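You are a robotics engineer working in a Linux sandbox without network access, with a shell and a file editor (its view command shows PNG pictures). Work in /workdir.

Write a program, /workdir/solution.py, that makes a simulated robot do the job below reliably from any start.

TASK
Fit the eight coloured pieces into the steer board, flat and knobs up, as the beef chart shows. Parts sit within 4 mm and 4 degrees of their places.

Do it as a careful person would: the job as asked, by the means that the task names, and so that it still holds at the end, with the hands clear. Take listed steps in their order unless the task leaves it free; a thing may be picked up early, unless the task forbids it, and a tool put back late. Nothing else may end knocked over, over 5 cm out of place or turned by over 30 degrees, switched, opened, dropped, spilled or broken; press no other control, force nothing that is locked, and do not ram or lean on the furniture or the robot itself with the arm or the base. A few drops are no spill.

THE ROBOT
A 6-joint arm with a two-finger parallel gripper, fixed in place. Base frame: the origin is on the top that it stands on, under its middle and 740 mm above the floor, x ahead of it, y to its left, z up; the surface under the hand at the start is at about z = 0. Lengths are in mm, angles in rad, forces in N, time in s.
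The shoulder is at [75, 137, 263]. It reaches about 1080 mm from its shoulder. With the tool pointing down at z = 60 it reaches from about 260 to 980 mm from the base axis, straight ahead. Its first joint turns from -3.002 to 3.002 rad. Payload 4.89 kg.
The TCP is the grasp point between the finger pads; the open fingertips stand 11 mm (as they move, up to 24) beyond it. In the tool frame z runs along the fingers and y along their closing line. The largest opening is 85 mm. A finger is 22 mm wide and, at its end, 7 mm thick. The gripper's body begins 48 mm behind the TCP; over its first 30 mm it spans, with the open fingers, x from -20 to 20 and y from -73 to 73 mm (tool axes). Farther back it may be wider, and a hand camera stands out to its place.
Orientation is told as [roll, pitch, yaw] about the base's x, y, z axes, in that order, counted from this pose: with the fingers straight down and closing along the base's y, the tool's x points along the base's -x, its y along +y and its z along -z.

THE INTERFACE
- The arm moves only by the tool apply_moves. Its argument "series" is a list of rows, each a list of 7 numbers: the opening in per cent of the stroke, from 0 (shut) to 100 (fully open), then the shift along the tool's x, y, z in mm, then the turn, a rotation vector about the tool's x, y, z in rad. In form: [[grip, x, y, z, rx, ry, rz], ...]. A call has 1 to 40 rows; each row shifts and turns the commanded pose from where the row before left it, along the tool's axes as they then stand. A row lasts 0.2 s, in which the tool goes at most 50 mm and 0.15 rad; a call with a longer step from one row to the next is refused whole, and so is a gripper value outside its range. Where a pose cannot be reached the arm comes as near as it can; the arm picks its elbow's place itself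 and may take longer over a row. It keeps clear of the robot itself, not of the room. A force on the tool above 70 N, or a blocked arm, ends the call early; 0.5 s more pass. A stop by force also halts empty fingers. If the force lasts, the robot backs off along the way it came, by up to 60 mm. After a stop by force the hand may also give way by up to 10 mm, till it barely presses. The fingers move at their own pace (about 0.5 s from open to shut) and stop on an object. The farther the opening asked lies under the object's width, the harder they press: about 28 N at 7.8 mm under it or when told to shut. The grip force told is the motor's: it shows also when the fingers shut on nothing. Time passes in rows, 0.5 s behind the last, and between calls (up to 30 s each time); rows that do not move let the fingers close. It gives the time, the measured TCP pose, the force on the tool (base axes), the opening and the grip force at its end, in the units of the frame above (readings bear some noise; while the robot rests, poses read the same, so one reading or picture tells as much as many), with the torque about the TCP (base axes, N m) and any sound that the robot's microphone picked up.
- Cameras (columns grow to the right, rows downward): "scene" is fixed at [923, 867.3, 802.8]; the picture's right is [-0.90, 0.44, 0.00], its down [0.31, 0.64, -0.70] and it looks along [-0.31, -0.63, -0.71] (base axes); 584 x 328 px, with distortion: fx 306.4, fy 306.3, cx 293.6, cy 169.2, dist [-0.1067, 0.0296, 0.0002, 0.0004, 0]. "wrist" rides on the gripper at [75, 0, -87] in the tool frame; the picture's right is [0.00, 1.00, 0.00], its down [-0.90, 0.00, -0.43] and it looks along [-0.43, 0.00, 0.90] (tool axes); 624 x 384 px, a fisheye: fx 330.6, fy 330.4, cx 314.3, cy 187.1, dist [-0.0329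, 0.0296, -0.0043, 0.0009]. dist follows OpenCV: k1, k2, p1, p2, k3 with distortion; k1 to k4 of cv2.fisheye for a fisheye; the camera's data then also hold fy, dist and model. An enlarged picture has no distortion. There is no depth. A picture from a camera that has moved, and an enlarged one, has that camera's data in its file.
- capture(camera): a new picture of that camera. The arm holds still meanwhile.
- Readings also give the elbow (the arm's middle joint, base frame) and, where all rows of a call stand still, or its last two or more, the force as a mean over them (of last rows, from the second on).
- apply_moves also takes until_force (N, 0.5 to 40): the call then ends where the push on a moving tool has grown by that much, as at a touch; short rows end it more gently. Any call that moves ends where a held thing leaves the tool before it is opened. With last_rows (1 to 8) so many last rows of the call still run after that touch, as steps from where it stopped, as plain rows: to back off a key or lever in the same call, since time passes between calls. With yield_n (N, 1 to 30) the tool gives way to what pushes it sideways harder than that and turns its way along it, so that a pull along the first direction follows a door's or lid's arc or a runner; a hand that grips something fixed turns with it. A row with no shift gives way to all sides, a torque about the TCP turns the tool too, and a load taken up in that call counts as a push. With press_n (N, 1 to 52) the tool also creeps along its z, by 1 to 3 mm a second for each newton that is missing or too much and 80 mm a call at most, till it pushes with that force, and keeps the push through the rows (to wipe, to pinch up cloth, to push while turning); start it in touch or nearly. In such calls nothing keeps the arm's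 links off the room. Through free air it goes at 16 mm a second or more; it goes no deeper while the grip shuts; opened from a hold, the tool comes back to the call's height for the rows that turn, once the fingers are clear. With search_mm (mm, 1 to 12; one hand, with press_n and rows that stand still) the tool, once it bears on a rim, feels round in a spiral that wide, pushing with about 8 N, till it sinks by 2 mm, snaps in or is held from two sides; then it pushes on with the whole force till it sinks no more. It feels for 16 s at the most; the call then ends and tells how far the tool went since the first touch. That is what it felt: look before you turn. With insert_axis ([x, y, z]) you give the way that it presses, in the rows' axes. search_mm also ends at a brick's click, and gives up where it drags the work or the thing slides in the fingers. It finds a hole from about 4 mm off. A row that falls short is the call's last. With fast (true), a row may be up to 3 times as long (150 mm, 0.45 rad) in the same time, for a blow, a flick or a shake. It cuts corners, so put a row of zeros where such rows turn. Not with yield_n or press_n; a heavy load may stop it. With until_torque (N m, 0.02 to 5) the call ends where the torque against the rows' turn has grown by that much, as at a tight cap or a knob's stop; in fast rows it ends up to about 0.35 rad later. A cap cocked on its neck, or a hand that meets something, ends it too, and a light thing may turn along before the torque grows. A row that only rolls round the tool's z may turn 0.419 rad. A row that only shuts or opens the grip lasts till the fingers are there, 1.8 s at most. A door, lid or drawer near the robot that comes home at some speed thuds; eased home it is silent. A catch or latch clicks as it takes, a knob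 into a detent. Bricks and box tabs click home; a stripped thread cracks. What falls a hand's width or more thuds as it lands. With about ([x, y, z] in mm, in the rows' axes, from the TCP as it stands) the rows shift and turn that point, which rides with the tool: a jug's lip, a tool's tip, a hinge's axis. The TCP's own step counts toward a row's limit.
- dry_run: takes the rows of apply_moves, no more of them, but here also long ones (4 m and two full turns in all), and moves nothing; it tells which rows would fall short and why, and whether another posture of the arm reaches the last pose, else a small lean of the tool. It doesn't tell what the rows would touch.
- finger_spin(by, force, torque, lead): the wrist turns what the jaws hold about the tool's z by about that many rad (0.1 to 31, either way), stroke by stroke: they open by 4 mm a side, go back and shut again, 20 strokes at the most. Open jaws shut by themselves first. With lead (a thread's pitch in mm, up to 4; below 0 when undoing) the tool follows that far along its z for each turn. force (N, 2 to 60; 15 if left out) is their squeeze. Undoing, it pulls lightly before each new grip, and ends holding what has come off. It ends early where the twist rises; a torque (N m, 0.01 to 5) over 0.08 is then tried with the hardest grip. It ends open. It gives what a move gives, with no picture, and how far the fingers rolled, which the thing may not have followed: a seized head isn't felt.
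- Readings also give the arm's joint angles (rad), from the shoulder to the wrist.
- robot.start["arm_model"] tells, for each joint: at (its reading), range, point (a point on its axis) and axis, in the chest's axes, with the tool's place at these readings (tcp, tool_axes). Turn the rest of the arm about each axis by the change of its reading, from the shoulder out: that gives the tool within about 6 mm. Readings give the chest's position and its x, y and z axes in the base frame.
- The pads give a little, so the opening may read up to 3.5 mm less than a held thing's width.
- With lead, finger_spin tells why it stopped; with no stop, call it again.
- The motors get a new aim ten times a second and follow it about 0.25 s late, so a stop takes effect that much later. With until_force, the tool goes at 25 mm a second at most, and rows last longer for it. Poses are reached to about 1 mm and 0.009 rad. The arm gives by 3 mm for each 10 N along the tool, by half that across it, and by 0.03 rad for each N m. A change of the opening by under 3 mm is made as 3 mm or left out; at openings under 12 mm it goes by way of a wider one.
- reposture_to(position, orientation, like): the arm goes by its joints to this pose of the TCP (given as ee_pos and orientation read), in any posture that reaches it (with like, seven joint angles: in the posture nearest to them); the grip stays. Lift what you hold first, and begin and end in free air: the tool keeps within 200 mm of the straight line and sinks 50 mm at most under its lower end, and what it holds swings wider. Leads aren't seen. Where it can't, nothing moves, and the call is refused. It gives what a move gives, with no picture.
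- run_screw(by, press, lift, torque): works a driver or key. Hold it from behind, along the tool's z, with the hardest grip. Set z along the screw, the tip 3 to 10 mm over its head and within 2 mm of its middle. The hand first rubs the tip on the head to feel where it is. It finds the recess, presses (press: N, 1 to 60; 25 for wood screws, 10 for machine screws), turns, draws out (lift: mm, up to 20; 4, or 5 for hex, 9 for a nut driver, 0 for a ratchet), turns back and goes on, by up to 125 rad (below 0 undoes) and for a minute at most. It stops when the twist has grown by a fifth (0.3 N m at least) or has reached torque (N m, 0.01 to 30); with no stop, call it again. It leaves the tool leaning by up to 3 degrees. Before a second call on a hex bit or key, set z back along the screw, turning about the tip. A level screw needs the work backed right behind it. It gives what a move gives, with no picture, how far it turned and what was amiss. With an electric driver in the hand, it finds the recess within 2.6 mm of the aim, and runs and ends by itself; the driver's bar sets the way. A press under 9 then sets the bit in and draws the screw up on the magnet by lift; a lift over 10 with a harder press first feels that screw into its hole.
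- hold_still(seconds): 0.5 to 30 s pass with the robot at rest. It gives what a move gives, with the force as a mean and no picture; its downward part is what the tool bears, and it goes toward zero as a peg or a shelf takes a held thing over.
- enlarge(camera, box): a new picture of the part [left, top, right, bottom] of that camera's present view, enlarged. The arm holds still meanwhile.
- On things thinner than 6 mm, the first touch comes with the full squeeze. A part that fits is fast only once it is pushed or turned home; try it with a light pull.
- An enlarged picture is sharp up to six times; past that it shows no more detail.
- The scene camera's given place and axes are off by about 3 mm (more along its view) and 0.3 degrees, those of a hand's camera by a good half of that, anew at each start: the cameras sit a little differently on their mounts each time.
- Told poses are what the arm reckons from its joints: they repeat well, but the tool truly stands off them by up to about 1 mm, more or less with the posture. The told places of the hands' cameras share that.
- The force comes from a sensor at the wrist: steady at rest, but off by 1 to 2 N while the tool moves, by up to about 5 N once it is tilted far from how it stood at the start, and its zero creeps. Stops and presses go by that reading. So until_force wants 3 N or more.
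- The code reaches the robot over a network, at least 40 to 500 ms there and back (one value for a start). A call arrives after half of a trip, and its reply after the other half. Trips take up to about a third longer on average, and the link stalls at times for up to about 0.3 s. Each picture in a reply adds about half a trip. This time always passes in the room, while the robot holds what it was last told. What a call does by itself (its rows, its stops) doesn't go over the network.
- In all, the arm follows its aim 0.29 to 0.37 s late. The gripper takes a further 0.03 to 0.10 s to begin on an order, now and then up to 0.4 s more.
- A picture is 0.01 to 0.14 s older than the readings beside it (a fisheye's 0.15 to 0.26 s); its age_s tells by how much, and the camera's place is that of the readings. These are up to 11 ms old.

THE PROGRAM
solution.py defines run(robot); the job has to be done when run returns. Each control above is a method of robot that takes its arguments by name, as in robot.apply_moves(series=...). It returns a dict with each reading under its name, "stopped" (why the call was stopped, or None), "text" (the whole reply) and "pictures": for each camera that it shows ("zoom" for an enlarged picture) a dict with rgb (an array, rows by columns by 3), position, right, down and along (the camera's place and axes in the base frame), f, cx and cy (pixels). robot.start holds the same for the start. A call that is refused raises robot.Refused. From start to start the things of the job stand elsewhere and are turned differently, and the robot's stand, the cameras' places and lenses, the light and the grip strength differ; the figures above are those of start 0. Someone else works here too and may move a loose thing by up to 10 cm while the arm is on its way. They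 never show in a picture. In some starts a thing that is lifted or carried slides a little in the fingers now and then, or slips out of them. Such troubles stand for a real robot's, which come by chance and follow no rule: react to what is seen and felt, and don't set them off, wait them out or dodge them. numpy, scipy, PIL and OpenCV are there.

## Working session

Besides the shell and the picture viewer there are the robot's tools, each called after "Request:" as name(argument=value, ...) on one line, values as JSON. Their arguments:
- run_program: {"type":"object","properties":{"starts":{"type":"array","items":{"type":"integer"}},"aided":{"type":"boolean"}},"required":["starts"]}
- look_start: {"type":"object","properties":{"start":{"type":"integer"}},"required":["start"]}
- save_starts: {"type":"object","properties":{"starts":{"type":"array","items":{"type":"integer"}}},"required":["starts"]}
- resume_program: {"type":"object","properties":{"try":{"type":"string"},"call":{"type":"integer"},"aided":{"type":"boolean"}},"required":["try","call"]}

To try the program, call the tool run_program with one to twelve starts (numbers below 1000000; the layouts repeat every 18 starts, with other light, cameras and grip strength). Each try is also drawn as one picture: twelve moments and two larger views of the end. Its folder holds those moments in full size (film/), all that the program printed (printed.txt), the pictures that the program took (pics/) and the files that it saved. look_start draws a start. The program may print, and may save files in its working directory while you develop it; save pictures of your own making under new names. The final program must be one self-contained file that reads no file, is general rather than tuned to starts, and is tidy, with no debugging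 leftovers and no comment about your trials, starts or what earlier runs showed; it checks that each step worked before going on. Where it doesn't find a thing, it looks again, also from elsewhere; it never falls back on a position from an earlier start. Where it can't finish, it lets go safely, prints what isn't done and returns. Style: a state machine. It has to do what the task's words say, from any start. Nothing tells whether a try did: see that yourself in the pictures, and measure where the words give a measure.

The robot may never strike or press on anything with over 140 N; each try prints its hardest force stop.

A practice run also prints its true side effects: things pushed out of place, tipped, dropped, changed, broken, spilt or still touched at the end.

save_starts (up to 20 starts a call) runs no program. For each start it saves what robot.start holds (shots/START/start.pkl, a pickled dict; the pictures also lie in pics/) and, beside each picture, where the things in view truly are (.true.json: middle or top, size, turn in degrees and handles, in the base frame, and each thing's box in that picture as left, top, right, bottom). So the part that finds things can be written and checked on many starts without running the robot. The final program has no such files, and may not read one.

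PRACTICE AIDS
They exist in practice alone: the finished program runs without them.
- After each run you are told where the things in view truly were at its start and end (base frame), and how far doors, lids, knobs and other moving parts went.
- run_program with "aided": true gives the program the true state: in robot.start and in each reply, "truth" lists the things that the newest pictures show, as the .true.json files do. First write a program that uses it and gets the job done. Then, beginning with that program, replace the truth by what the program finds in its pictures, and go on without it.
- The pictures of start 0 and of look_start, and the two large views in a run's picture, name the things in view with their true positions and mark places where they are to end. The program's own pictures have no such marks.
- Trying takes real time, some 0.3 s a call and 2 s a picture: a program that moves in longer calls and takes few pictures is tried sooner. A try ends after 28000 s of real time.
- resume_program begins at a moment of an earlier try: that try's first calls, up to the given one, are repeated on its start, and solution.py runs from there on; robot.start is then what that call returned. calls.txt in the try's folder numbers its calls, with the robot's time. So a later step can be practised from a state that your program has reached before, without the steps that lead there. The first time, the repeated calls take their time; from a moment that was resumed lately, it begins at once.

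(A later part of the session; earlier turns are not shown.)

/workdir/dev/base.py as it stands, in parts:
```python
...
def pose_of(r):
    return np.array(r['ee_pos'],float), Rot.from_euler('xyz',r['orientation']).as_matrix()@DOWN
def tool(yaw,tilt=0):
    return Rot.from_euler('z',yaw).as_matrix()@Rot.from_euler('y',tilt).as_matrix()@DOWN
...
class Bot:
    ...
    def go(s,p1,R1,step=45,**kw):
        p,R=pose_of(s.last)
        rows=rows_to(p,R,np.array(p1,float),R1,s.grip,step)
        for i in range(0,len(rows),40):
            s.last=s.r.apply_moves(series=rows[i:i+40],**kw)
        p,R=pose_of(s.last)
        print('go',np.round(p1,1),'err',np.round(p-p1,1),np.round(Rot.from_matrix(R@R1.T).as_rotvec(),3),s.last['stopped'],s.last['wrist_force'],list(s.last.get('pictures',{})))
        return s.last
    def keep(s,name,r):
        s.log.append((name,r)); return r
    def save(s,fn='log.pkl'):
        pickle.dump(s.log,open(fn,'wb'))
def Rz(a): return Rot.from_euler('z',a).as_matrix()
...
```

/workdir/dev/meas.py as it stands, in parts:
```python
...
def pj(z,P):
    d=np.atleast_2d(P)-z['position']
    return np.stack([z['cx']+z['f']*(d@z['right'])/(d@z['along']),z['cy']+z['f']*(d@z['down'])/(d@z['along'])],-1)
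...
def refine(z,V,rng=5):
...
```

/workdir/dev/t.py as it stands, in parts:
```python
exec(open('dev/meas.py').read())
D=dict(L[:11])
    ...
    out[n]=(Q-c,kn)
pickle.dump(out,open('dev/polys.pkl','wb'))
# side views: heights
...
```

View /workdir/pics/board.png

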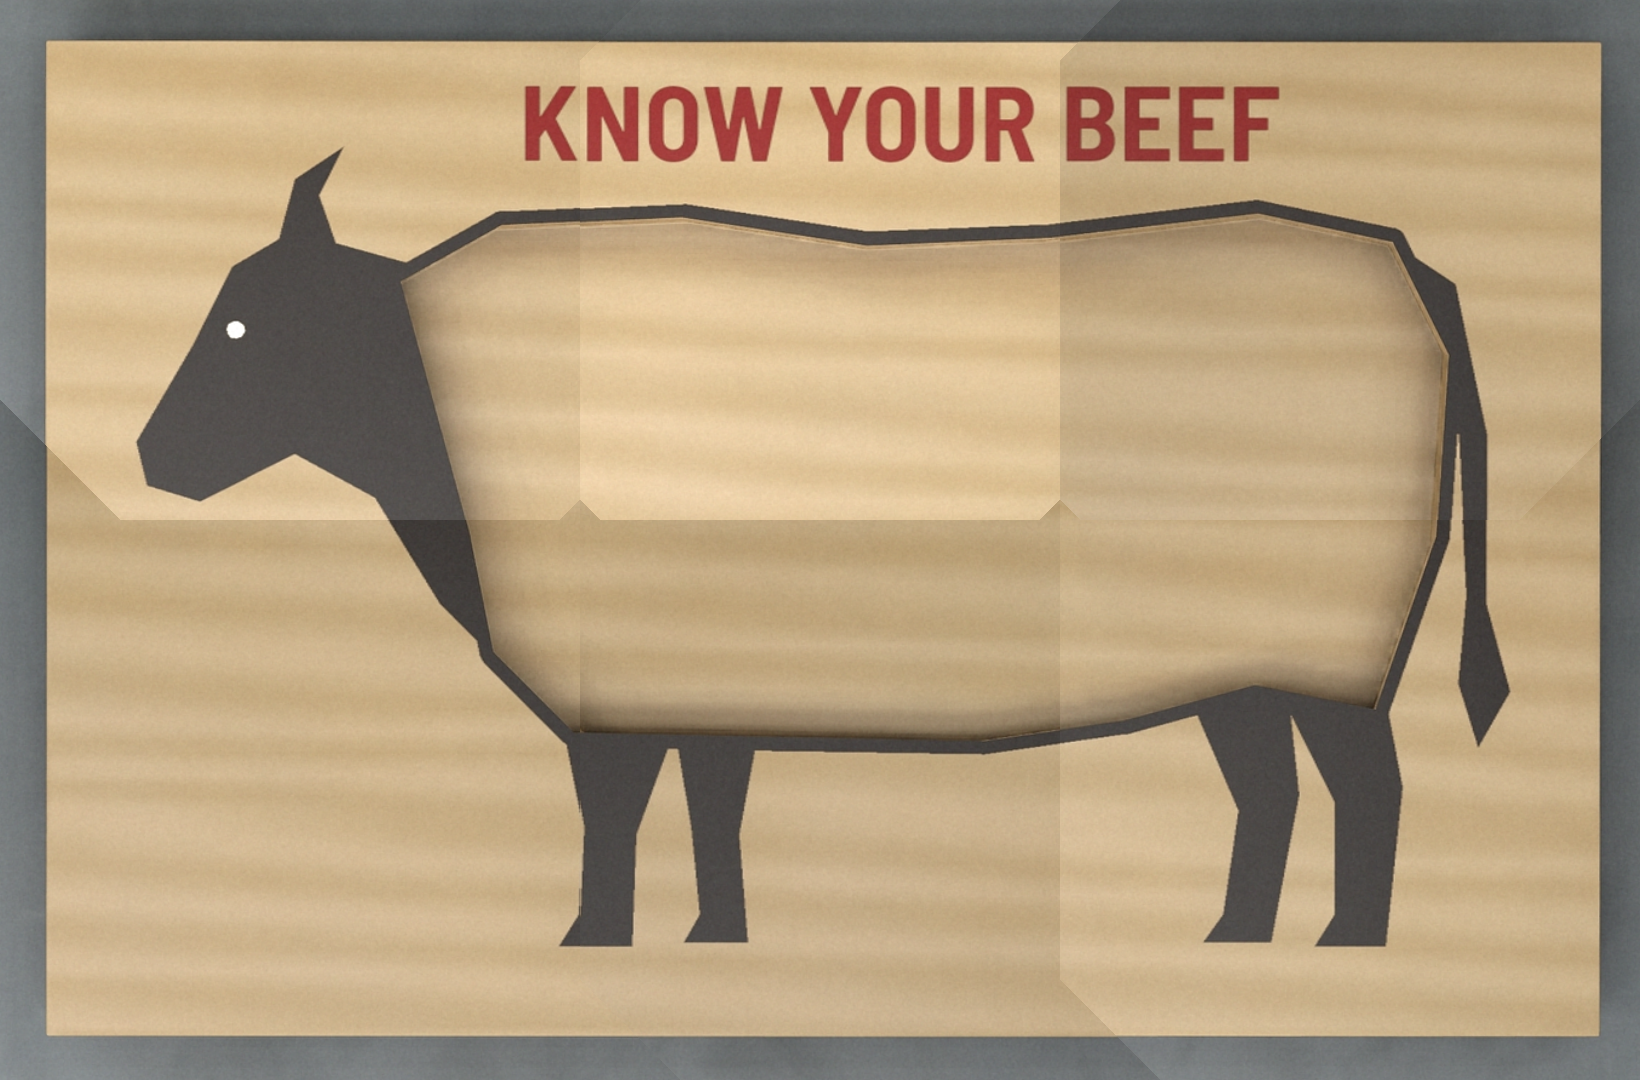

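```bash
cd /workdir; cat > dev/layout.py <<'EOF'
exec(open('dev/meas.py').read())
im=cv2.imread('pics/board.png')[:,:,::-1]; z={'rgb':im}
box=refine(z,np.array([(46,41),(1601,43),(1599,1036),(46,1035)],float))
H=cv2.getPerspectiveTransform(box.astype(np.float32),np.float32([(-195,125),(195,125),(195,-125),(-195,-125)]))
tomm=lambda p: cv2.perspectiveTransform(np.array(p,np.float32)[None],H)[0].astype(float)
print(box)
rec=dict(A=(402,282),Q=(468,522),P=(493,652),O=(572,731),N=(720,734),M=(983,740),L=(1125,721),K=(1256,685),J=(1376,709),I=(1435,538),H=(1448,355),G=(1393,243),F=(1258,214),E=(1060,237),D=(868,246),C=(685,219),B=(500,226))
def edgepts(V,rng=4):
    g0=im.astype(float).mean(-1); out=[]
    for i in range(len(V)):
        a,b=V[i],V[(i+1)%len(V)]; t=(b-a)/np.linalg.norm(b-a); nn=np.array([t[1],-t[0]])
        ss=np.linspace(.12,.88,20); o=np.arange(-rng,rng+.01,.25)
        P=a+ss[:,None,None]*(b-a)+o[None,:,None]*nn
        pr=ndi.map_coordinates(g0,[P[...,1],P[...,0]],order=1)
        g=np.abs(ndi.gaussian_filter1d(pr,3,axis=1,order=1))
        out.append(tomm(P[np.arange(20),g.argmax(1)]))
    return out
RE=edgepts(np.array(list(rec.values()),float))
N0={k:tomm([v])[0] for k,v in rec.items()}
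N0.update(R=(-28,0),S=(20,4),T=(36,3),U=(66,1),V=(102,-5))
cells=dict(chuck='QRCBA',rib='RSDC',loin='SUED',sirloin='UVFE',round='KJIHGFV',flank='MLKVUT',plate='NMTSR',brisket='PONRQ')
P=pickle.load(open('dev/polys.pkl','rb'))
def inset(V,g):
    t=np.roll(V,-1,0)-V; t/=np.linalg.norm(t,axis=1)[:,None]; n=np.c_[-t[:,1],t[:,0]]; m=np.roll(n,1,0)
    return V+g*(n+m)/(1+(n*m).sum(1))[:,None]
names=list(N0); 
def rot(a): return np.array([[np.cos(a),-np.sin(a)],[np.sin(a),np.cos(a)]])
M={}
for n,c in cells.items():
    Q=P[n][0][::-1]; V=np.array([N0[k] for k in c],float); V0=V-(V.min(0)+V.max(0))/2
    s=min(range(len(Q)),key=lambda s:np.abs(np.roll(Q,s,0)-V0).sum()); M[n]=np.roll(Q,s,0)
def unpack(x):
    N=dict(zip(names,x[:2*len(names)].reshape(-1,2))); return N,x[2*len(names):2*len(names)+24].reshape(8,3),x[-4:]
def ed(V,i,p):
    t=V[(i+1)%len(V)]-V[i]; t=t/np.linalg.norm(t); return (p-V[i])@np.array([-t[1],t[0]])
def res(x):
    N,po,(g,r,s1,s2)=unpack(x); out=[]
    for (n,c),p in zip(cells.items(),po):
        V=np.array([N[k] for k in c]); Q=(M[n]*(s2 if 'loin' in n else s1))@rot(p[2]).T+p[:2]
        for i in range(len(V)): out+=list(ed(V,i,Q[[i,(i+1)%len(V)]])-g)
        out+=list(.05*(inset(V,g)-Q).ravel()); out.append(p[2]*10)
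    V=np.array([N[k] for k in rec])
    for i,e in enumerate(RE): out+=list((ed(V,i,e)+r)*.3)
    out.append(5*ed(np.array([N['S'],N['U']]),0,N['T'])); out.append((s2-1.004)*200); out.append((s1-1.0)*30); out.append((r-g)*5)
    return np.array(out)
x0=np.r_[np.concatenate([N0[k] for k in names]),np.concatenate([[*np.mean([N0[k] for k in c],0),0] for c in cells.values()]),1,1,1,1]
f=least_squares(res,x0,loss='soft_l1',f_scale=.2); N,po,g=unpack(f.x)
print('g,r,s',g,'rms',np.sqrt(np.mean(f.fun**2)),np.abs(f.fun).max())
print({k:np.round(v,1).tolist() for k,v in N.items()})
for (n,c),p in zip(cells.items(),po):
    V=inset(np.array([N[k] for k in c]),g[0]); kn=P[n][1]@rot(p[2]).T+p[:2]
    m=cv2.moments(V.astype(np.float32))
    print(n,np.round(np.ptp(V,axis=0),1),'bbc',np.round((V.min(0)+V.max(0))/2,1),'yaw',round(np.degrees(p[2]),2),'knob',np.round(kn,1),'centroid',np.round([m['m10']/m['m00'],m['m01']/m['m00']],1))
pickle.dump((N,cells,H),open('dev/layout.pkl','wb'))
EOF
python3 dev/layout.py
```

```text
[[  45.24896    40.422348]
 [1600.7548     41.99973 ]
 [1598.7003   1035.9536  ]
 [  46.712452 1035.4004  ]]
g,r,s [0.69618585 0.69186455 1.00031171 1.00420297] rms 0.06406889631174484 0.6202414790553765
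{'A': [-105.3, 64.4], 'Q': [-88.4, 2.2], 'P': [-82.3, -28.0], 'O': [-62.4, -47.8], 'N': [-26.0, -48.1], 'M': [40.3, -49.7], 'L': [76.1, -44.7], 'K': [108.3, -35.5], 'J': [138.2, -41.5], 'I': [153.3, 1.3], 'H': [156.3, 46.7], 'G': [141.8, 74.3], 'F': [108.1, 81.2], 'E': [57.3, 75.2], 'D': [11.2, 73.2], 'C': [-35.1, 80.3], 'B': [-80.3, 78.3], 'R': [-30.1, 6.3], 'S': [16.2, 10.4], 'T': [34.4, 9.6], 'U': [64.1, 8.3], 'V': [98.3, 2.2]}
chuck [73.7 76.6] bbc [-67.7  41.3] yaw 0.23 knob [-64.7  47.8] centroid [-64.7  41.7]
rib [49.8 72.4] bbc [-9.5 43.3] yaw -0.38 knob [-10.1  48.5] centroid [-10.   42.5]
loin [51.4 65.5] bbc [37.7 41.8] yaw -0.48 knob [37.5 47.6] centroid [37.5 41.6]
sirloin [49.2 77.4] bbc [82.7 41.7] yaw 0.08 knob [82.7 50.1] centroid [82.6 44.1]
round [ 56.6 121.1] bbc [127.3  19.8] yaw -0.52 knob [126.9  26.5] centroid [126.9  20.3]
flank [72.3 57.8] bbc [ 71.4 -20. ] yaw -0.24 knob [ 68.4 -12.9] centroid [ 68.2 -19. ]
plate [68.9 58.7] bbc [  5.1 -19.7] yaw 0.14 knob [  5.1 -14.3] centroid [  5.2 -20.1]
brisket [60.8 53. ] bbc [-57.1 -20.9] yaw -0.43 knob [-54.2 -14.2] centroid [-54.3 -20.2]
```

```bash
cd /workdir; cat > dev/e3.py <<'EOF'
def run(robot):
    b=Bot(robot)
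    T={t['name'].split()[0]:t for t in robot.start['truth']}
    def info(tag,r):
        b.last=r
        t={t['name'].split()[0]:t for t in r['truth']}.get('rib',{})
        print(tag,r['time'],r['ee_pos'],r['orientation'],r['wrist_force'],r['torque'],r['width'],r['grip_force'],r['stopped'],[l for l in r['text'].split('\n') if l.split(':')[0] not in('time','ee_pos','orientation','wrist_force','torque','width','grip_force','joint angles','elbow','chest position','chest axes')])
    def shot(n,box=[144,44,484,384]):
        r=b.keep(n,robot.enlarge(camera='wrist',box=box)); info(n,r)
    c=np.array(T['rib']['centre']); y=np.radians(T['rib']['yaw'])
    k=c+Rz(y)@[-0.6,5.2,0]
    b.grip=45
    yaw=-0.6
    b.go([k[0],k[1],300],tool(yaw))
    b.go([k[0],k[1],80],tool(yaw)); shot('pre')
    b.keep('hand',robot.enlarge(camera='scene',box=[290,110,440,250]))
    b.go([k[0],k[1],38.5],tool(yaw)); info('down',b.last)
    b.grip=0
    info('shut',robot.apply_moves(series=[[0,0,0,0,0,0,0]])); shot('grip')
    b.go([k[0],k[1],90],tool(yaw)); shot('lift')
    c=np.array(T['steer']['centre']); yb=np.radians(T['steer']['yaw'])
    k=c+Rz(yb)@[0,15,0]; R=tool(yaw+yb-y)
    b.go([k[0],k[1],90],R)
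    b.go([k[0],k[1],63],R); shot('hover'); info('still',robot.hold_still(seconds=1));info('still',robot.hold_still(seconds=1))
    for d in [(.3,0,0,0),(.3,0,0,0),(.3,0,0,0),(-.3,0,0,0),(-.3,0,0,0),(-.3,0,0,0),(0,.5,0,0),(0,.5,0,0),(0,-.5,0,0),(0,-.5,0,0),(0,0,0,.003),(0,0,0,.003),(0,0,0,-.003),(0,0,0,-.003),(0,0,0,0),(0,0,0,0)]:
        p0,R0=pose_of(b.last)
        b.last=robot.apply_moves(series=[[0,*d[:3],0,0,d[3]]]); p,R1=pose_of(b.last)
        print(d,np.round(R0.T@(p-p0),2),np.round(Rot.from_matrix(R0.T@R1).as_rotvec(),4))
    for i in range(8):
        info('step',robot.apply_moves(series=[[0,0,0,1,0,0,0]]*3,until_force=5))
        if b.last['stopped']: break
    info('still',robot.hold_still(seconds=1)); shot('floor')
    info('open',robot.apply_moves(series=[[35,0,0,0,0,0,0]]))
    b.grip=35
    b.go([k[0],k[1],120],R); shot('after')
    b.keep('hand',robot.enlarge(camera='scene',box=[230,60,380,200]))
    b.save()
EOF
cat dev/base.py dev/e3.py > solution.py
```

```text
(no output)
```

Request:
run_program(starts=[17], aided=true)

```text
start 17: the program crashed; ended at 4 s after 3 calls; force stops 0; side effects: none; picture: runs/006_start17/film.png
truly, at the start (base frame, mm): steer board middle [456.0, 34.0, 10.0], turned -46.0 degrees; chuck piece middle [636.0, -357.0, 16.0], turned -165.0 degrees; rib piece middle [686.0, -178.0, 16.0], turned -96.0 degrees; loin piece middle [188.0, 182.0, 16.0], turned 65.0 degrees; sirloin piece middle [836.0, 77.0, 16.0], turned 75.0 degrees; round piece middle [329.0, 463.0, 16.0], turned 57.0 degrees; flank piece middle [83.0, 376.0, 16.0], turned 159.0 degrees; plate piece middle [314.0, 297.0, 16.0], turned 156.0 degrees; brisket piece middle [473.0, -305.0, 16.0], turned 17.0 degrees
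truly, at the end (base frame, mm): steer board middle [456.0, 34.0, 10.0], turned -46.0 degrees; chuck piece middle [636.0, -357.0, 16.0], turned -165.0 degrees; rib piece middle [686.0, -178.0, 16.0], turned -96.0 degrees; loin piece middle [188.0, 182.0, 16.0], turned 65.0 degrees; sirloin piece middle [836.0, 77.0, 16.0], turned 75.0 degrees; round piece middle [329.0, 463.0, 16.0], turned 57.0 degrees; flank piece middle [83.0, 376.0, 16.0], turned 159.0 degrees; plate piece middle [314.0, 297.0, 16.0], turned 156.0 degrees; brisket piece middle [473.0, -305.0, 16.0], turned 17.0 degrees; beef chart middle [604.0, 258.0, 133.0], turned -47.0 degrees
go [ 691.2 -177.9  300. ] err [ 0.3  0.4 -0.3] [-0.003  0.004  0.003] None [-0.3, -0.1, 0.2] []
go [ 691.2 -177.9   80. ] err [ 0.9 -0.5  0.9] [ 0.002 -0.004 -0.006] None [-0.2, 0.2, 0.7] []
Traceback (most recent call last):
  File "solution.py", line 57, in run
    b.go([k[0],k[1],80],tool(yaw)); shot('pre')
                                    ~~~~^^^^^^^
  File "solution.py", line 51, in shot
    r=b.keep(n,robot.enlarge(camera='wrist',box=box)); info(n,r)
                                                       ~~~~^^^^^
  File "solution.py", line 49, in info
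    print(tag,r['time'],r['ee_pos'],r['orientation'],r['wrist_force'],r['torque'],r['width'],r['grip_force'],r['stopped'],[l for l in r['text'].split('\n') if l.split(':')[0] not in('time','ee_pos','orientation','wrist_force','torque','width','grip_force','joint angles','elbow','chest position','chest axes')])
              ~^^^^^^^^
KeyError: 'time'
```

```bash
cd /workdir; sed -i 's/r=b.keep(n,robot.enlarge(camera=.wrist.,box=box)); info(n,r)/r=b.keep(n,robot.enlarge(camera="wrist",box=box)); r["reading"]=b.last/' dev/e3.py; cat dev/base.py dev/e3.py > solution.py
```

```text
(no output)
```

Request:
run_program(starts=[17], aided=true)

```text
start 17: the program ran to its end; ended at 42 s after 42 calls; force stops 0; side effects: none; picture: runs/007_start17/film.png
truly, at the start (base frame, mm): steer board middle [456.0, 34.0, 10.0], turned -46.0 degrees; chuck piece middle [636.0, -357.0, 16.0], turned -165.0 degrees; rib piece middle [686.0, -178.0, 16.0], turned -96.0 degrees; loin piece middle [188.0, 182.0, 16.0], turned 65.0 degrees; sirloin piece middle [836.0, 77.0, 16.0], turned 75.0 degrees; round piece middle [329.0, 463.0, 16.0], turned 57.0 degrees; flank piece middle [83.0, 376.0, 16.0], turned 159.0 degrees; plate piece middle [314.0, 297.0, 16.0], turned 156.0 degrees; brisket piece middle [473.0, -305.0, 16.0], turned 17.0 degrees
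truly, at the end (base frame, mm): steer board middle [456.0, 34.0, 10.0], turned -46.0 degrees; chuck piece middle [636.0, -357.0, 16.0], turned -165.0 degrees; rib piece middle [464.0, 40.0, 26.0], turned -45.0 degrees; loin piece middle [188.0, 182.0, 16.0], turned 65.0 degrees; sirloin piece middle [836.0, 77.0, 16.0], turned 75.0 degrees; round piece middle [329.0, 463.0, 16.0], turned 57.0 degrees; flank piece middle [83.0, 376.0, 16.0], turned 159.0 degrees; plate piece middle [314.0, 297.0, 16.0], turned 156.0 degrees; brisket piece middle [473.0, -305.0, 16.0], turned 17.0 degrees; beef chart middle [604.0, 258.0, 133.0], turned -47.0 degrees
3 [466.6, 44.6, 63.5] [-0.002, -0.002, 0.272] [0.3, 0.2, 0.6] [-0.01, 0.05, 0.01] 15.6 29.8 None ['mean force: [0.31, 0.18, 0.57]']
(0.3, 0, 0, 0) [0. 0. 0.] [0. 0. 0.]
(0.3, 0, 0, 0) [ 0.1  -1.11  0.1 ] [0. 0. 0.]
(0.3, 0, 0, 0) [0. 0. 0.] [0. 0. 0.]
(-0.3, 0, 0, 0) [0. 0. 0.] [0. 0. 0.]
(-0.3, 0, 0, 0) [0. 0. 0.] [0. 0. 0.]
(-0.3, 0, 0, 0) [0. 0. 0.] [0. 0. 0.]
(0, 0.5, 0, 0) [-0.14  0.89  0.3 ] [0. 0. 0.]
(0, 0.5, 0, 0) [-0.  -0.  -0.1] [0. 0. 0.]
(0, -0.5, 0, 0) [0. 0. 0.] [0. 0. 0.]
(0, -0.5, 0, 0) [0. 0. 0.] [0. 0. 0.]
(0, 0, 0, 0.003) [0. 0. 0.] [0. 0. 0.]
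(0, 0, 0, 0.003) [0. 0. 0.] [0. 0. 0.]
(0, 0, 0, -0.003) [0. 0. 0.] [0. 0. 0.]
(0, 0, 0, -0.003) [0. 0. 0.] [0. 0. 0.]
(0, 0, 0, 0) [0. 0. 0.] [0. 0. 0.]
(0, 0, 0, 0) [0. 0. 0.] [0. 0. 0.]
step 30.5 [466.8, 44.8, 60.5] [-0.002, -0.002, 0.272] [0.2, 0.5, 0.4] [-0.06, 0.04, 0.01] 15.6 30.0 None ["joints allow a turn about the tool's z of: [3.491, -2.443]"]
step 31.8 [466.5, 44.3, 56.9] [-0.002, -0.002, 0.272] [0.1, 0.2, 0.3] [-0.02, 0.01, 0.02] 15.6 29.6 None ["joints allow a turn about the tool's z of: [3.491, -2.443]"]
step 33.2 [467.0, 44.4, 54.3] [-0.002, -0.002, 0.272] [0.1, 0.2, 0.2] [-0.04, 0.04, 0.01] 15.6 29.6 None ["joints allow a turn about the tool's z of: [3.491, -2.443]"]
step 34.5 [467.0, 44.5, 50.6] [-0.002, -0.002, 0.272] [0.3, 0.2, 0.4] [-0.02, 0.06, 0.0] 15.6 29.7 None ["joints allow a turn about the tool's z of: [3.491, -2.443]"]
step 35.8 [467.1, 44.5, 48.3] [-0.002, -0.002, 0.272] [-0.2, -0.1, 0.5] [0.02, -0.04, 0.01] 15.6 29.9 None ["joints allow a turn about the tool's z of: [3.491, -2.443]"]
step 37.1 [467.2, 44.4, 48.2] [-0.002, -0.002, 0.272] [-0.1, 0.2, 0.9] [0.0, -0.02, 0.01] 15.6 29.6 stopped in row 3: the force on the tool changed by as much as was asked; the commanded pose now lies on the row's line, as far along as the tool got ["joints allow a turn about the tool's z of: [3.491, -2.443]", "stopped in row 3: the force on the tool changed by as much as was asked; the commanded pose now lies on the row's line, as far along as the tool got"]
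still 38.7 [467.2, 44.4, 48.2] [-0.002, -0.002, 0.272] [-0.1, 0.3, 0.9] [-0.03, -0.02, 0.0] 15.6 30.0 None ['mean force: [-0.21, 0.24, 0.87]']
open 40.1 [467.2, 44.4, 48.1] [-0.002, -0.002, 0.272] [-0.2, 0.4, 0.9] [-0.05, -0.01, 0.0] 30.0 0.1 None ['mean force: [-0.21, 0.3, 0.69]', "joints allow a turn about the tool's z of: [3.491, -2.443]"]
go [466.8  44.4 120. ] err [-0.1 -0.   0.9] [-0.    -0.003 -0.001] None [0.0, 0.2, 0.0] []
```

```bash
cd /workdir; head -12 runs/007_start17/printed.txt | cut -c1-220; cat > dev/t.py <<'EOF'
exec(open('dev/base.py').read())
L=pickle.load(open('runs/007_start17/log.pkl','rb'))
ims=[]
for n,r in L:
    z=r['pictures']['zoom']; im=z['rgb'][:,:,::-1]
    print(n,im.shape,z['f'],z['cx'],z['cy'])
    if 'reading' in r:
        p,R=pose_of(r['reading']); print(np.round(R.T@(z['position']-p),2),np.round(R.T@z['along'],4),np.round(R.T@z['right'],4))
    if n=='hand': im=im[:,:im.shape[0]]
    ims.append(cv2.resize(im,(400,400),interpolation=cv2.INTER_AREA))
cv2.imwrite('pics/m.png',np.vstack([np.hstack(ims[i*4:i*4+4]) for i in range(2)]))
EOF
python3 dev/t.py
```

```text
go [ 691.2 -177.9  300. ] err [ 0.2 -0.3 -0.2] [-0.003  0.004  0.001] None [-0.7, 0.3, 0.1] []
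go [ 691.2 -177.9   80. ] err [0.8 0.9 0.5] [-0.001 -0.004  0.003] None [-0.4, 0.3, 0.4] []
go [ 691.2 -177.9   38.5] err [ 0.4  0.  -0.3] [ 0.007  0.003 -0.007] None [0.0, -0.1, 0.2] []
down 4.9 [691.6, -177.9, 38.2] [0.004, 0.007, -0.607] [0.0, -0.1, 0.2] [0.02, 0.02, 0.0] 38.7 0.1 None ["joints allow a turn about the tool's z of: [2.793, -3.142]"]
shut 6.0 [691.5, -178.0, 38.4] [0.004, 0.007, -0.607] [0.0, 0.0, 0.9] [0.0, 0.02, -0.02] 15.6 29.3 None ['mean force: [-0.01, 0.08, 0.72]', "joints allow a turn about the tool's z of: [2.793, -3.142]"]
go [ 691.2 -177.9   90. ] err [-0.   0.3  0.3] [-0.003 -0.001  0.003] None [-0.2, -0.1, -0.6] []
go [466.8  44.4  90. ] err [-0.6  0.2 -1.2] [ 0.     0.    -0.001] None [0.7, -0.1, -0.1] []
go [466.8  44.4  63. ] err [0.  0.2 0.4] [-0.001 -0.002 -0.001] None [0.2, 0.2, 0.7] []
still 12.7 [466.6, 44.6, 63.5] [-0.002, -0.002, 0.272] [0.3, 0.4, 0.4] [-0.04, 0.04, 0.01] 15.6 30.4 None ['mean force: [0.31, 0.15, 0.52]']
still 14.3 [466.6, 44.6, 63.5] [-0.002, -0.002, 0.272] [0.3, 0.2, 0.6] [-0.01, 0.05, 0.01] 15.6 29.8 None ['mean force: [0.31, 0.18, 0.57]']
(0.3, 0, 0, 0) [0. 0. 0.] [0. 0. 0.]
(0.3, 0, 0, 0) [ 0.1  -1.11  0.1 ] [0. 0. 0.]
pre (624, 624, 3) 468.5 312.5 252.7
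[ 74.95  -0.59 -87.4 ] [-4.306e-01  5.000e-04  9.025e-01] [1.4000e-03 1.0001e+00 2.0000e-04]
hand (327, 584, 3) 778.9 124.9 138.2
grip (624, 624, 3) 468.5 312.5 252.7
[ 75.02  -0.68 -87.28] [-4.315e-01  3.000e-04  9.021e-01] [2.5e-03 1.0e+00 9.0e-04]
lift (624, 624, 3) 468.5 312.5 252.7
[ 74.74  -0.79 -87.35] [-4.306e-01  7.000e-04  9.026e-01] [ 1.2e-03  1.0e+00 -3.0e-04]
hover (624, 624, 3) 468.5 312.5 252.7
[ 75.49  -0.87 -87.15] [-4.299e-01  5.000e-04  9.029e-01] [2.2e-03 1.0e+00 7.0e-04]
floor (624, 624, 3) 468.5 312.5 252.7
[ 75.15  -0.76 -87.55] [-4.297e-01  7.000e-04  9.031e-01] [2.2e-03 1.0e+00 3.0e-04]
after (624, 624, 3) 468.5 312.5 252.7
[ 75.62  -0.41 -87.13] [-4.292e-01 -4.000e-04  9.032e-01] [0.0024 1.     0.0015]
hand (327, 584, 3) 785.4 265.1 255.6
```

View /workdir/pics/m.png

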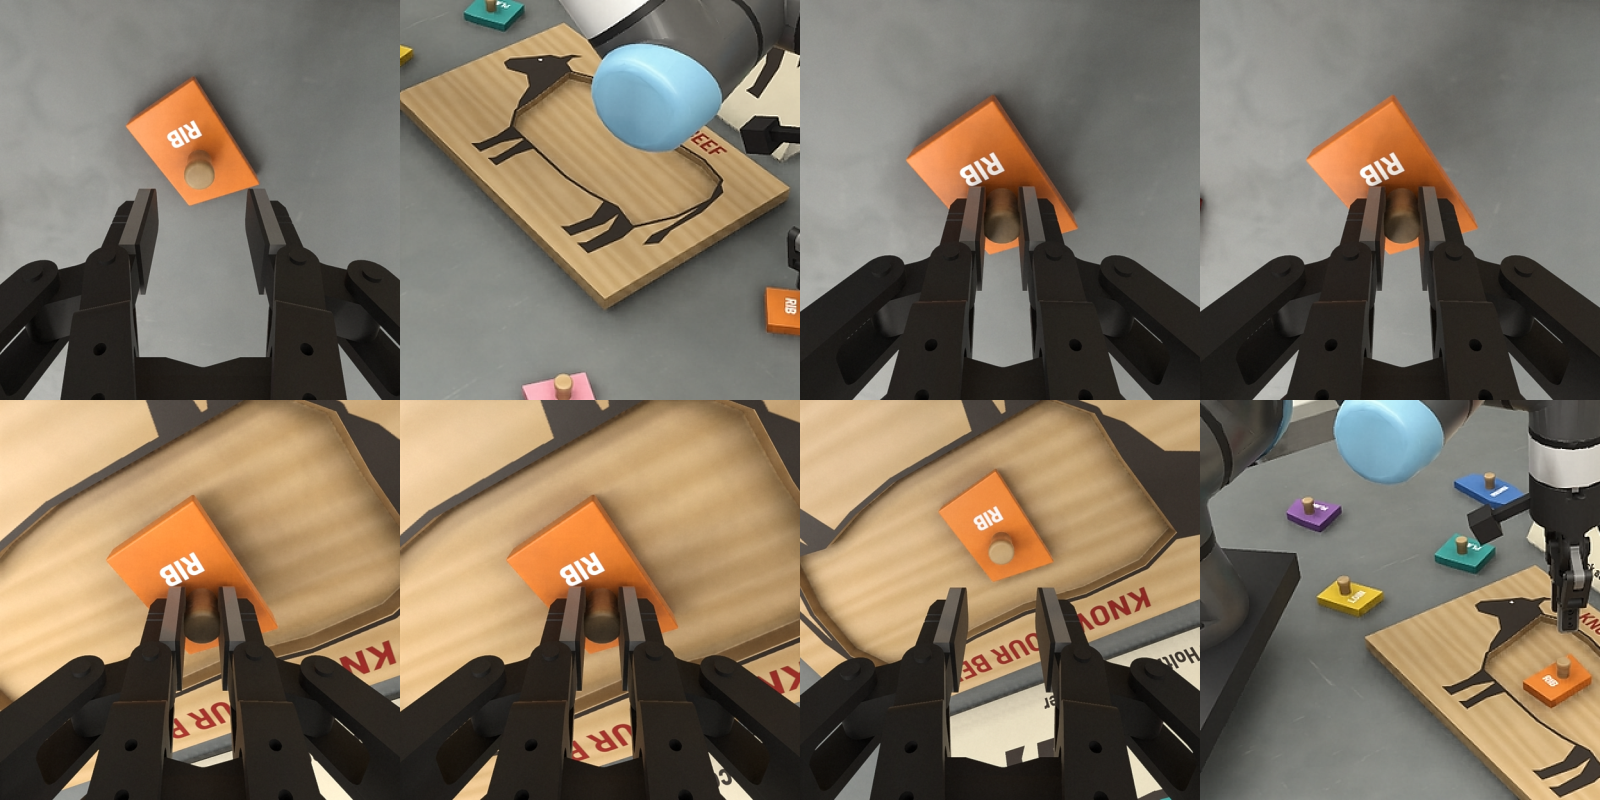

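```bash
cd /workdir; cat > dev/t.py <<'EOF'
exec(open('dev/meas.py').read())
import json
N,cells,H=pickle.load(open('dev/layout.pkl','rb'))
im=cv2.imread('pics/board.png')[:,:,::-1]; z={'rgb':im}
tomm=lambda p: cv2.perspectiveTransform(np.array(p,np.float32)[None],H)[0].astype(float)
parts=dict(head=[(440,275),(335,243),(319,194),(344,147),(295,179),(280,238),(232,267),(136,442),(147,485),(200,501),(295,454),(376,498),(440,603),(490,652)],
leg1=[(566,730),(584,826),(580,914),(558,946),(632,946),(636,834),(672,738)],
leg2=[(677,738),(692,826),(700,914),(684,942),(748,942),(740,834),(756,738)],
leg3=[(1192,700),(1239,809),(1223,913),(1203,942),(1271,942),(1299,793),(1288,700)],
leg4=[(1284,700),(1335,801),(1335,913),(1315,946),(1386,946),(1402,786),(1386,700)],
tail=[(1400,247),(1455,284),(1487,435),(1487,603),(1510,691),(1478,747),(1458,683),(1466,603),(1458,435),(1440,330)])
for k,V in parts.items():
    V=np.array(V,float); W=refine(z,V,3); W[[0,-1]]=V[[0,-1]]
    print(k,np.round(tomm(W),1).tolist())
# rim width
rec='AQPONMLKJIHGFEDCB'; Hi=np.linalg.inv(H)
for a,b in ['CB','DC','ED','FE','GF','ML','PO','NM','JI']:
    A,B=N[a],N[b]; t=(B-A)/np.linalg.norm(B-A); n=np.array([t[1],-t[0]]); 
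    if n@((A+B)/2-[20,15])<0: n=-n
    o=np.arange(-3,8,.05); P=A+np.linspace(.45,.85,20)[:,None,None]*(B-A)+o[None,:,None]*n
    uv=cv2.perspectiveTransform(P.astype(np.float32),Hi)
    pr=ndi.map_coordinates(im.astype(float).mean(-1),[uv[...,1],uv[...,0]],order=1).mean(0); g=ndi.gaussian_filter1d(pr,3,order=1)
    print(a+b,round(o[g.argmin()],2),round(o[g.argmax()],2),end='; ')
print()
# colours
def proj(p,P):
    d=np.atleast_2d(P)-p['position']; c=np.stack([d@p['right'],d@p['down'],d@p['along']],-1)
    K=np.array([[p['f'],0,p['cx']],[0,p['fy'],p['cy']],[0,0,1]])
    if p['model']=='fisheye': return cv2.fisheye.projectPoints(c[None],np.zeros(3),np.zeros(3),K,p['dist'])[0][0]
    return cv2.projectPoints(c,np.zeros(3),np.zeros(3),K,p['dist'])[0][:,0]
C={}
for s in range(18):
    d=pickle.load(open(f'shots/{s}/start.pkl','rb'))
    for cam in('scene','wrist'):
        p=d['pictures'][cam]; rgb=p['rgb'].astype(np.float32)
        hsv=cv2.cvtColor(rgb/255,cv2.COLOR_RGB2HSV); m=(hsv[...,1]<.25)&(hsv[...,2]>.25)&(hsv[...,2]<.95)
        wb=np.median(rgb[m]/rgb[m].mean(1,keepdims=True),0)
        hsv=cv2.cvtColor((rgb/wb/255).astype(np.float32),cv2.COLOR_RGB2HSV)
        C.setdefault((cam,'wb'),[]).append(wb)
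        for t in json.load(open(f'shots/{s}/pics/000_{cam}.true.json'))['things']:
            n=t['name'].split()[0]
            if n=='beef': continue
            g=np.array([(x,y,0) for x in np.linspace(-.33,.33,9) for y in np.linspace(-.33,.33,9)])*t['size']
            P=g@Rz(np.radians(t['yaw'])).T+[*t['centre'][:2],20 if n=='steer' else 12]
            uv=np.round(proj(p,P)).astype(int)
            if (uv<0).any() or (uv>=rgb.shape[1::-1]).any(): continue
            c=hsv[uv[:,1],uv[:,0]]; c[:,0]=(c[:,0]+40)%360-40; c=np.median(c,0)
            if c[1]>.2 and c[2]>.25: C.setdefault((cam,n),[]).append(c)
for k in sorted(C,key=lambda k:k[1]):
    a=np.array(C[k]); print(k,len(a),'min',np.round(a.min(0),2),'med',np.round(np.median(a,0),2),'max',np.round(a.max(0),2))
EOF
python3 dev/t.py
```

```text
head [[-96.1, 66.2], [-122.4, 74.4], [-126.6, 86.3], [-120.4, 98.5], [-132.6, 90.4], [-136.7, 75.3], [-147.3, 69.0], [-172.3, 23.9], [-169.8, 13.4], [-156.5, 9.4], [-132.8, 21.4], [-112.6, 10.4], [-96.4, -16.1], [-83.6, -28.5]]
leg1 [[-64.6, -48.1], [-60.2, -73.6], [-60.9, -93.5], [-66.5, -102.4], [-48.0, -102.4], [-47.1, -74.4], [-38.0, -50.1]]
leg2 [[-36.7, -50.1], [-33.3, -72.2], [-31.1, -94.3], [-35.1, -101.4], [-19.1, -101.4], [-21.2, -74.0], [-16.9, -50.1]]
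leg3 [[92.6, -40.4], [104.3, -68.2], [100.4, -94.3], [95.4, -101.4], [112.5, -101.4], [119.5, -64.2], [116.7, -40.4]]
leg4 [[115.7, -40.4], [128.4, -66.0], [128.4, -94.3], [123.4, -102.4], [141.3, -102.4], [145.4, -62.2], [141.4, -40.4]]
tail [[144.7, 73.5], [158.6, 64.2], [166.6, 26.1], [166.3, -15.9], [172.4, -38.1], [164.4, -52.2], [159.4, -36.2], [161.3, -14.7], [160.0, 16.9], [154.8, 52.6]]
CB 0.65 3.95; DC 0.55 4.0; ED 0.6 4.1; FE 0.7 4.05; GF 0.85 4.25; ML 0.8 4.15; PO 0.8 4.4; NM -0.55 4.5; JI 0.7 4.15; 
('scene', 'brisket') 17 min [-16.93   0.26   0.68] med [-10.55   0.32   0.78] max [-5.68  0.33  0.97]
('wrist', 'brisket') 8 min [-21.45   0.26   0.69] med [-12.03   0.34   0.93] max [-10.67   0.36   1.04]
('scene', 'chuck') 18 min [3.49 0.54 0.47] med [4.24 0.64 0.66] max [5.01 0.69 0.81]
('wrist', 'chuck') 5 min [2.91 0.48 0.77] med [3.52 0.52 0.82] max [6.15 0.62 0.91]
('scene', 'flank') 18 min [273.68   0.29   0.51] med [278.09   0.35   0.65] max [280.59   0.42   0.73]
('wrist', 'flank') 7 min [278.04   0.29   0.51] med [279.7    0.31   0.72] max [280.85   0.33   0.8 ]
('scene', 'loin') 17 min [44.99  0.57  0.76] med [46.6   0.65  0.91] max [49.04  0.69  0.98]
('wrist', 'loin') 12 min [44.48  0.47  0.73] med [44.81  0.56  0.94] max [49.2   0.69  1.03]
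('scene', 'plate') 18 min [176.71   0.4    0.51] med [178.05   0.48   0.57] max [181.48   0.56   0.67]
('wrist', 'plate') 7 min [177.58   0.38   0.51] med [178.3    0.45   0.57] max [183.93   0.53   0.73]
('scene', 'rib') 18 min [22.75  0.58  0.65] med [24.75  0.66  0.79] max [25.86  0.74  0.93]
('wrist', 'rib') 10 min [22.68  0.5   0.82] med [24.34  0.56  0.91] max [26.05  0.77  1.05]
('scene', 'round') 17 min [215.57   0.25   0.41] med [216.74   0.56   0.71] max [217.45   0.58   0.8 ]
('wrist', 'round') 4 min [216.81   0.27   0.64] med [217.52   0.52   0.69] max [218.04   0.55   0.72]
('scene', 'sirloin') 17 min [103.19   0.34   0.43] med [111.     0.4    0.53] max [113.58   0.46   0.62]
('wrist', 'sirloin') 8 min [109.21   0.31   0.49] med [111.33   0.42   0.59] max [113.26   0.47   0.71]
('scene', 'steer') 18 min [32.99  0.34  0.7 ] med [33.89  0.38  0.77] max [34.47  0.4   0.84]
('wrist', 'steer') 12 min [31.06  0.27  0.69] med [31.87  0.33  0.87] max [33.54  0.39  1.  ]
('scene', 'wb') 18 min [0.93 1.   0.96] med [1.   1.01 1.  ] max [1.03 1.03 1.07]
('wrist', 'wb') 18 min [0.94 0.99 0.91] med [1.01 1.01 0.99] max [1.07 1.03 1.06]
```

```bash
cd /workdir; cat > dev/t.py <<'EOF'
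exec(open('dev/meas.py').read())
z=L[-1][1]['pictures']['zoom']
N=dict(A=(-105,64),C=(-35,80),F=(108,81),J=(138,-42),O=(-62,-48),R=(-30,6),V=(98,2),M=(40,-50),D=(11,73),Q=(-88,2),eye=(-147,52.3),hoof=(-66.4,-102),tail=(164,-52))
U=dict(A=(267,154),C=(360,97),F=(551,32),J=(655,203),O=(404,318),R=(416,216),V=(583,156),M=(540,264),D=(429,87),Q=(337,250),eye=(208,201),hoof=(433,406),tail=(690,205))
Rc=Rz(np.radians(-128)); c=np.array([803,-103,0])
def pt(x,uv):
    s,x0,y0,z0,th=x[:5]; uv=np.array(uv,float)
    return np.stack([x0+s*uv[:,0],y0+s*uv[:,1]*np.cos(th),z0+s*uv[:,1]*np.sin(th)],-1)
def res(x):
    r=(pj(z,pt(x,[N[k] for k in N])@Rc.T+c+[x[5],x[6],0])-np.array([U[k] for k in N])/1.5).ravel()
    s,x0,y0,z0,th=x[:5]
    top=[-210,y0+(265-z0)/np.tan(th),265]; bot=[210,y0+(1-z0)/np.tan(th),1]
    r2=(pj(z,np.array([top,bot,[-210,96.5,1]])@Rc.T+c+[x[5],x[6],0])-np.array([(50,67),(777,318),(100,441)])/1.5).ravel()
    return np.r_[r,r2,bot[1]+96.5]
f=least_squares(res,[1.1,0,-30,130,1.1,0,0]); print(np.round(f.x,3),np.degrees(f.x[4]),np.round(f.fun,1))
s,x0,y0,z0,th=f.x[:5]; print('top y',y0+(265-z0)/np.tan(th),'len',265/np.sin(th))
EOF
python3 dev/t.py; python3 - <<'EOF'
import cv2,numpy as np
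a=cv2.imread('/workdir/shots/7/pics/000_wrist.png')[170:384,100:330]; b=cv2.imread('/workdir/shots/4/pics/000_scene.png')[10:224,60:290]; c=cv2.imread('/workdir/shots/12/pics/000_scene.png')[0:214,250:480]
cv2.imwrite('/workdir/pics/m.png',cv2.resize(np.hstack([a,b,c]),None,fx=2,fy=2,interpolation=cv2.INTER_CUBIC))
EOF
```

```text
[  1.045   0.207 -21.49  134.114   1.06   -1.122   2.225] 60.72790205774637 [ 0.3  2.2  0.1 -1.1 -0.6 -0.9 -0.4  0.1  0.7  0.2 -0.7 -1.5 -0.   0.2
  0.8  0.3 -0.1 -1.1 -1.2  1.3  1.4 -0.5  0.2  0.4 -0.5  0.3  0.2 -0.5
 -0.2  1.8 -0.  -0.9  0.4]
top y 51.87637794835286 len 303.79195763679616
```

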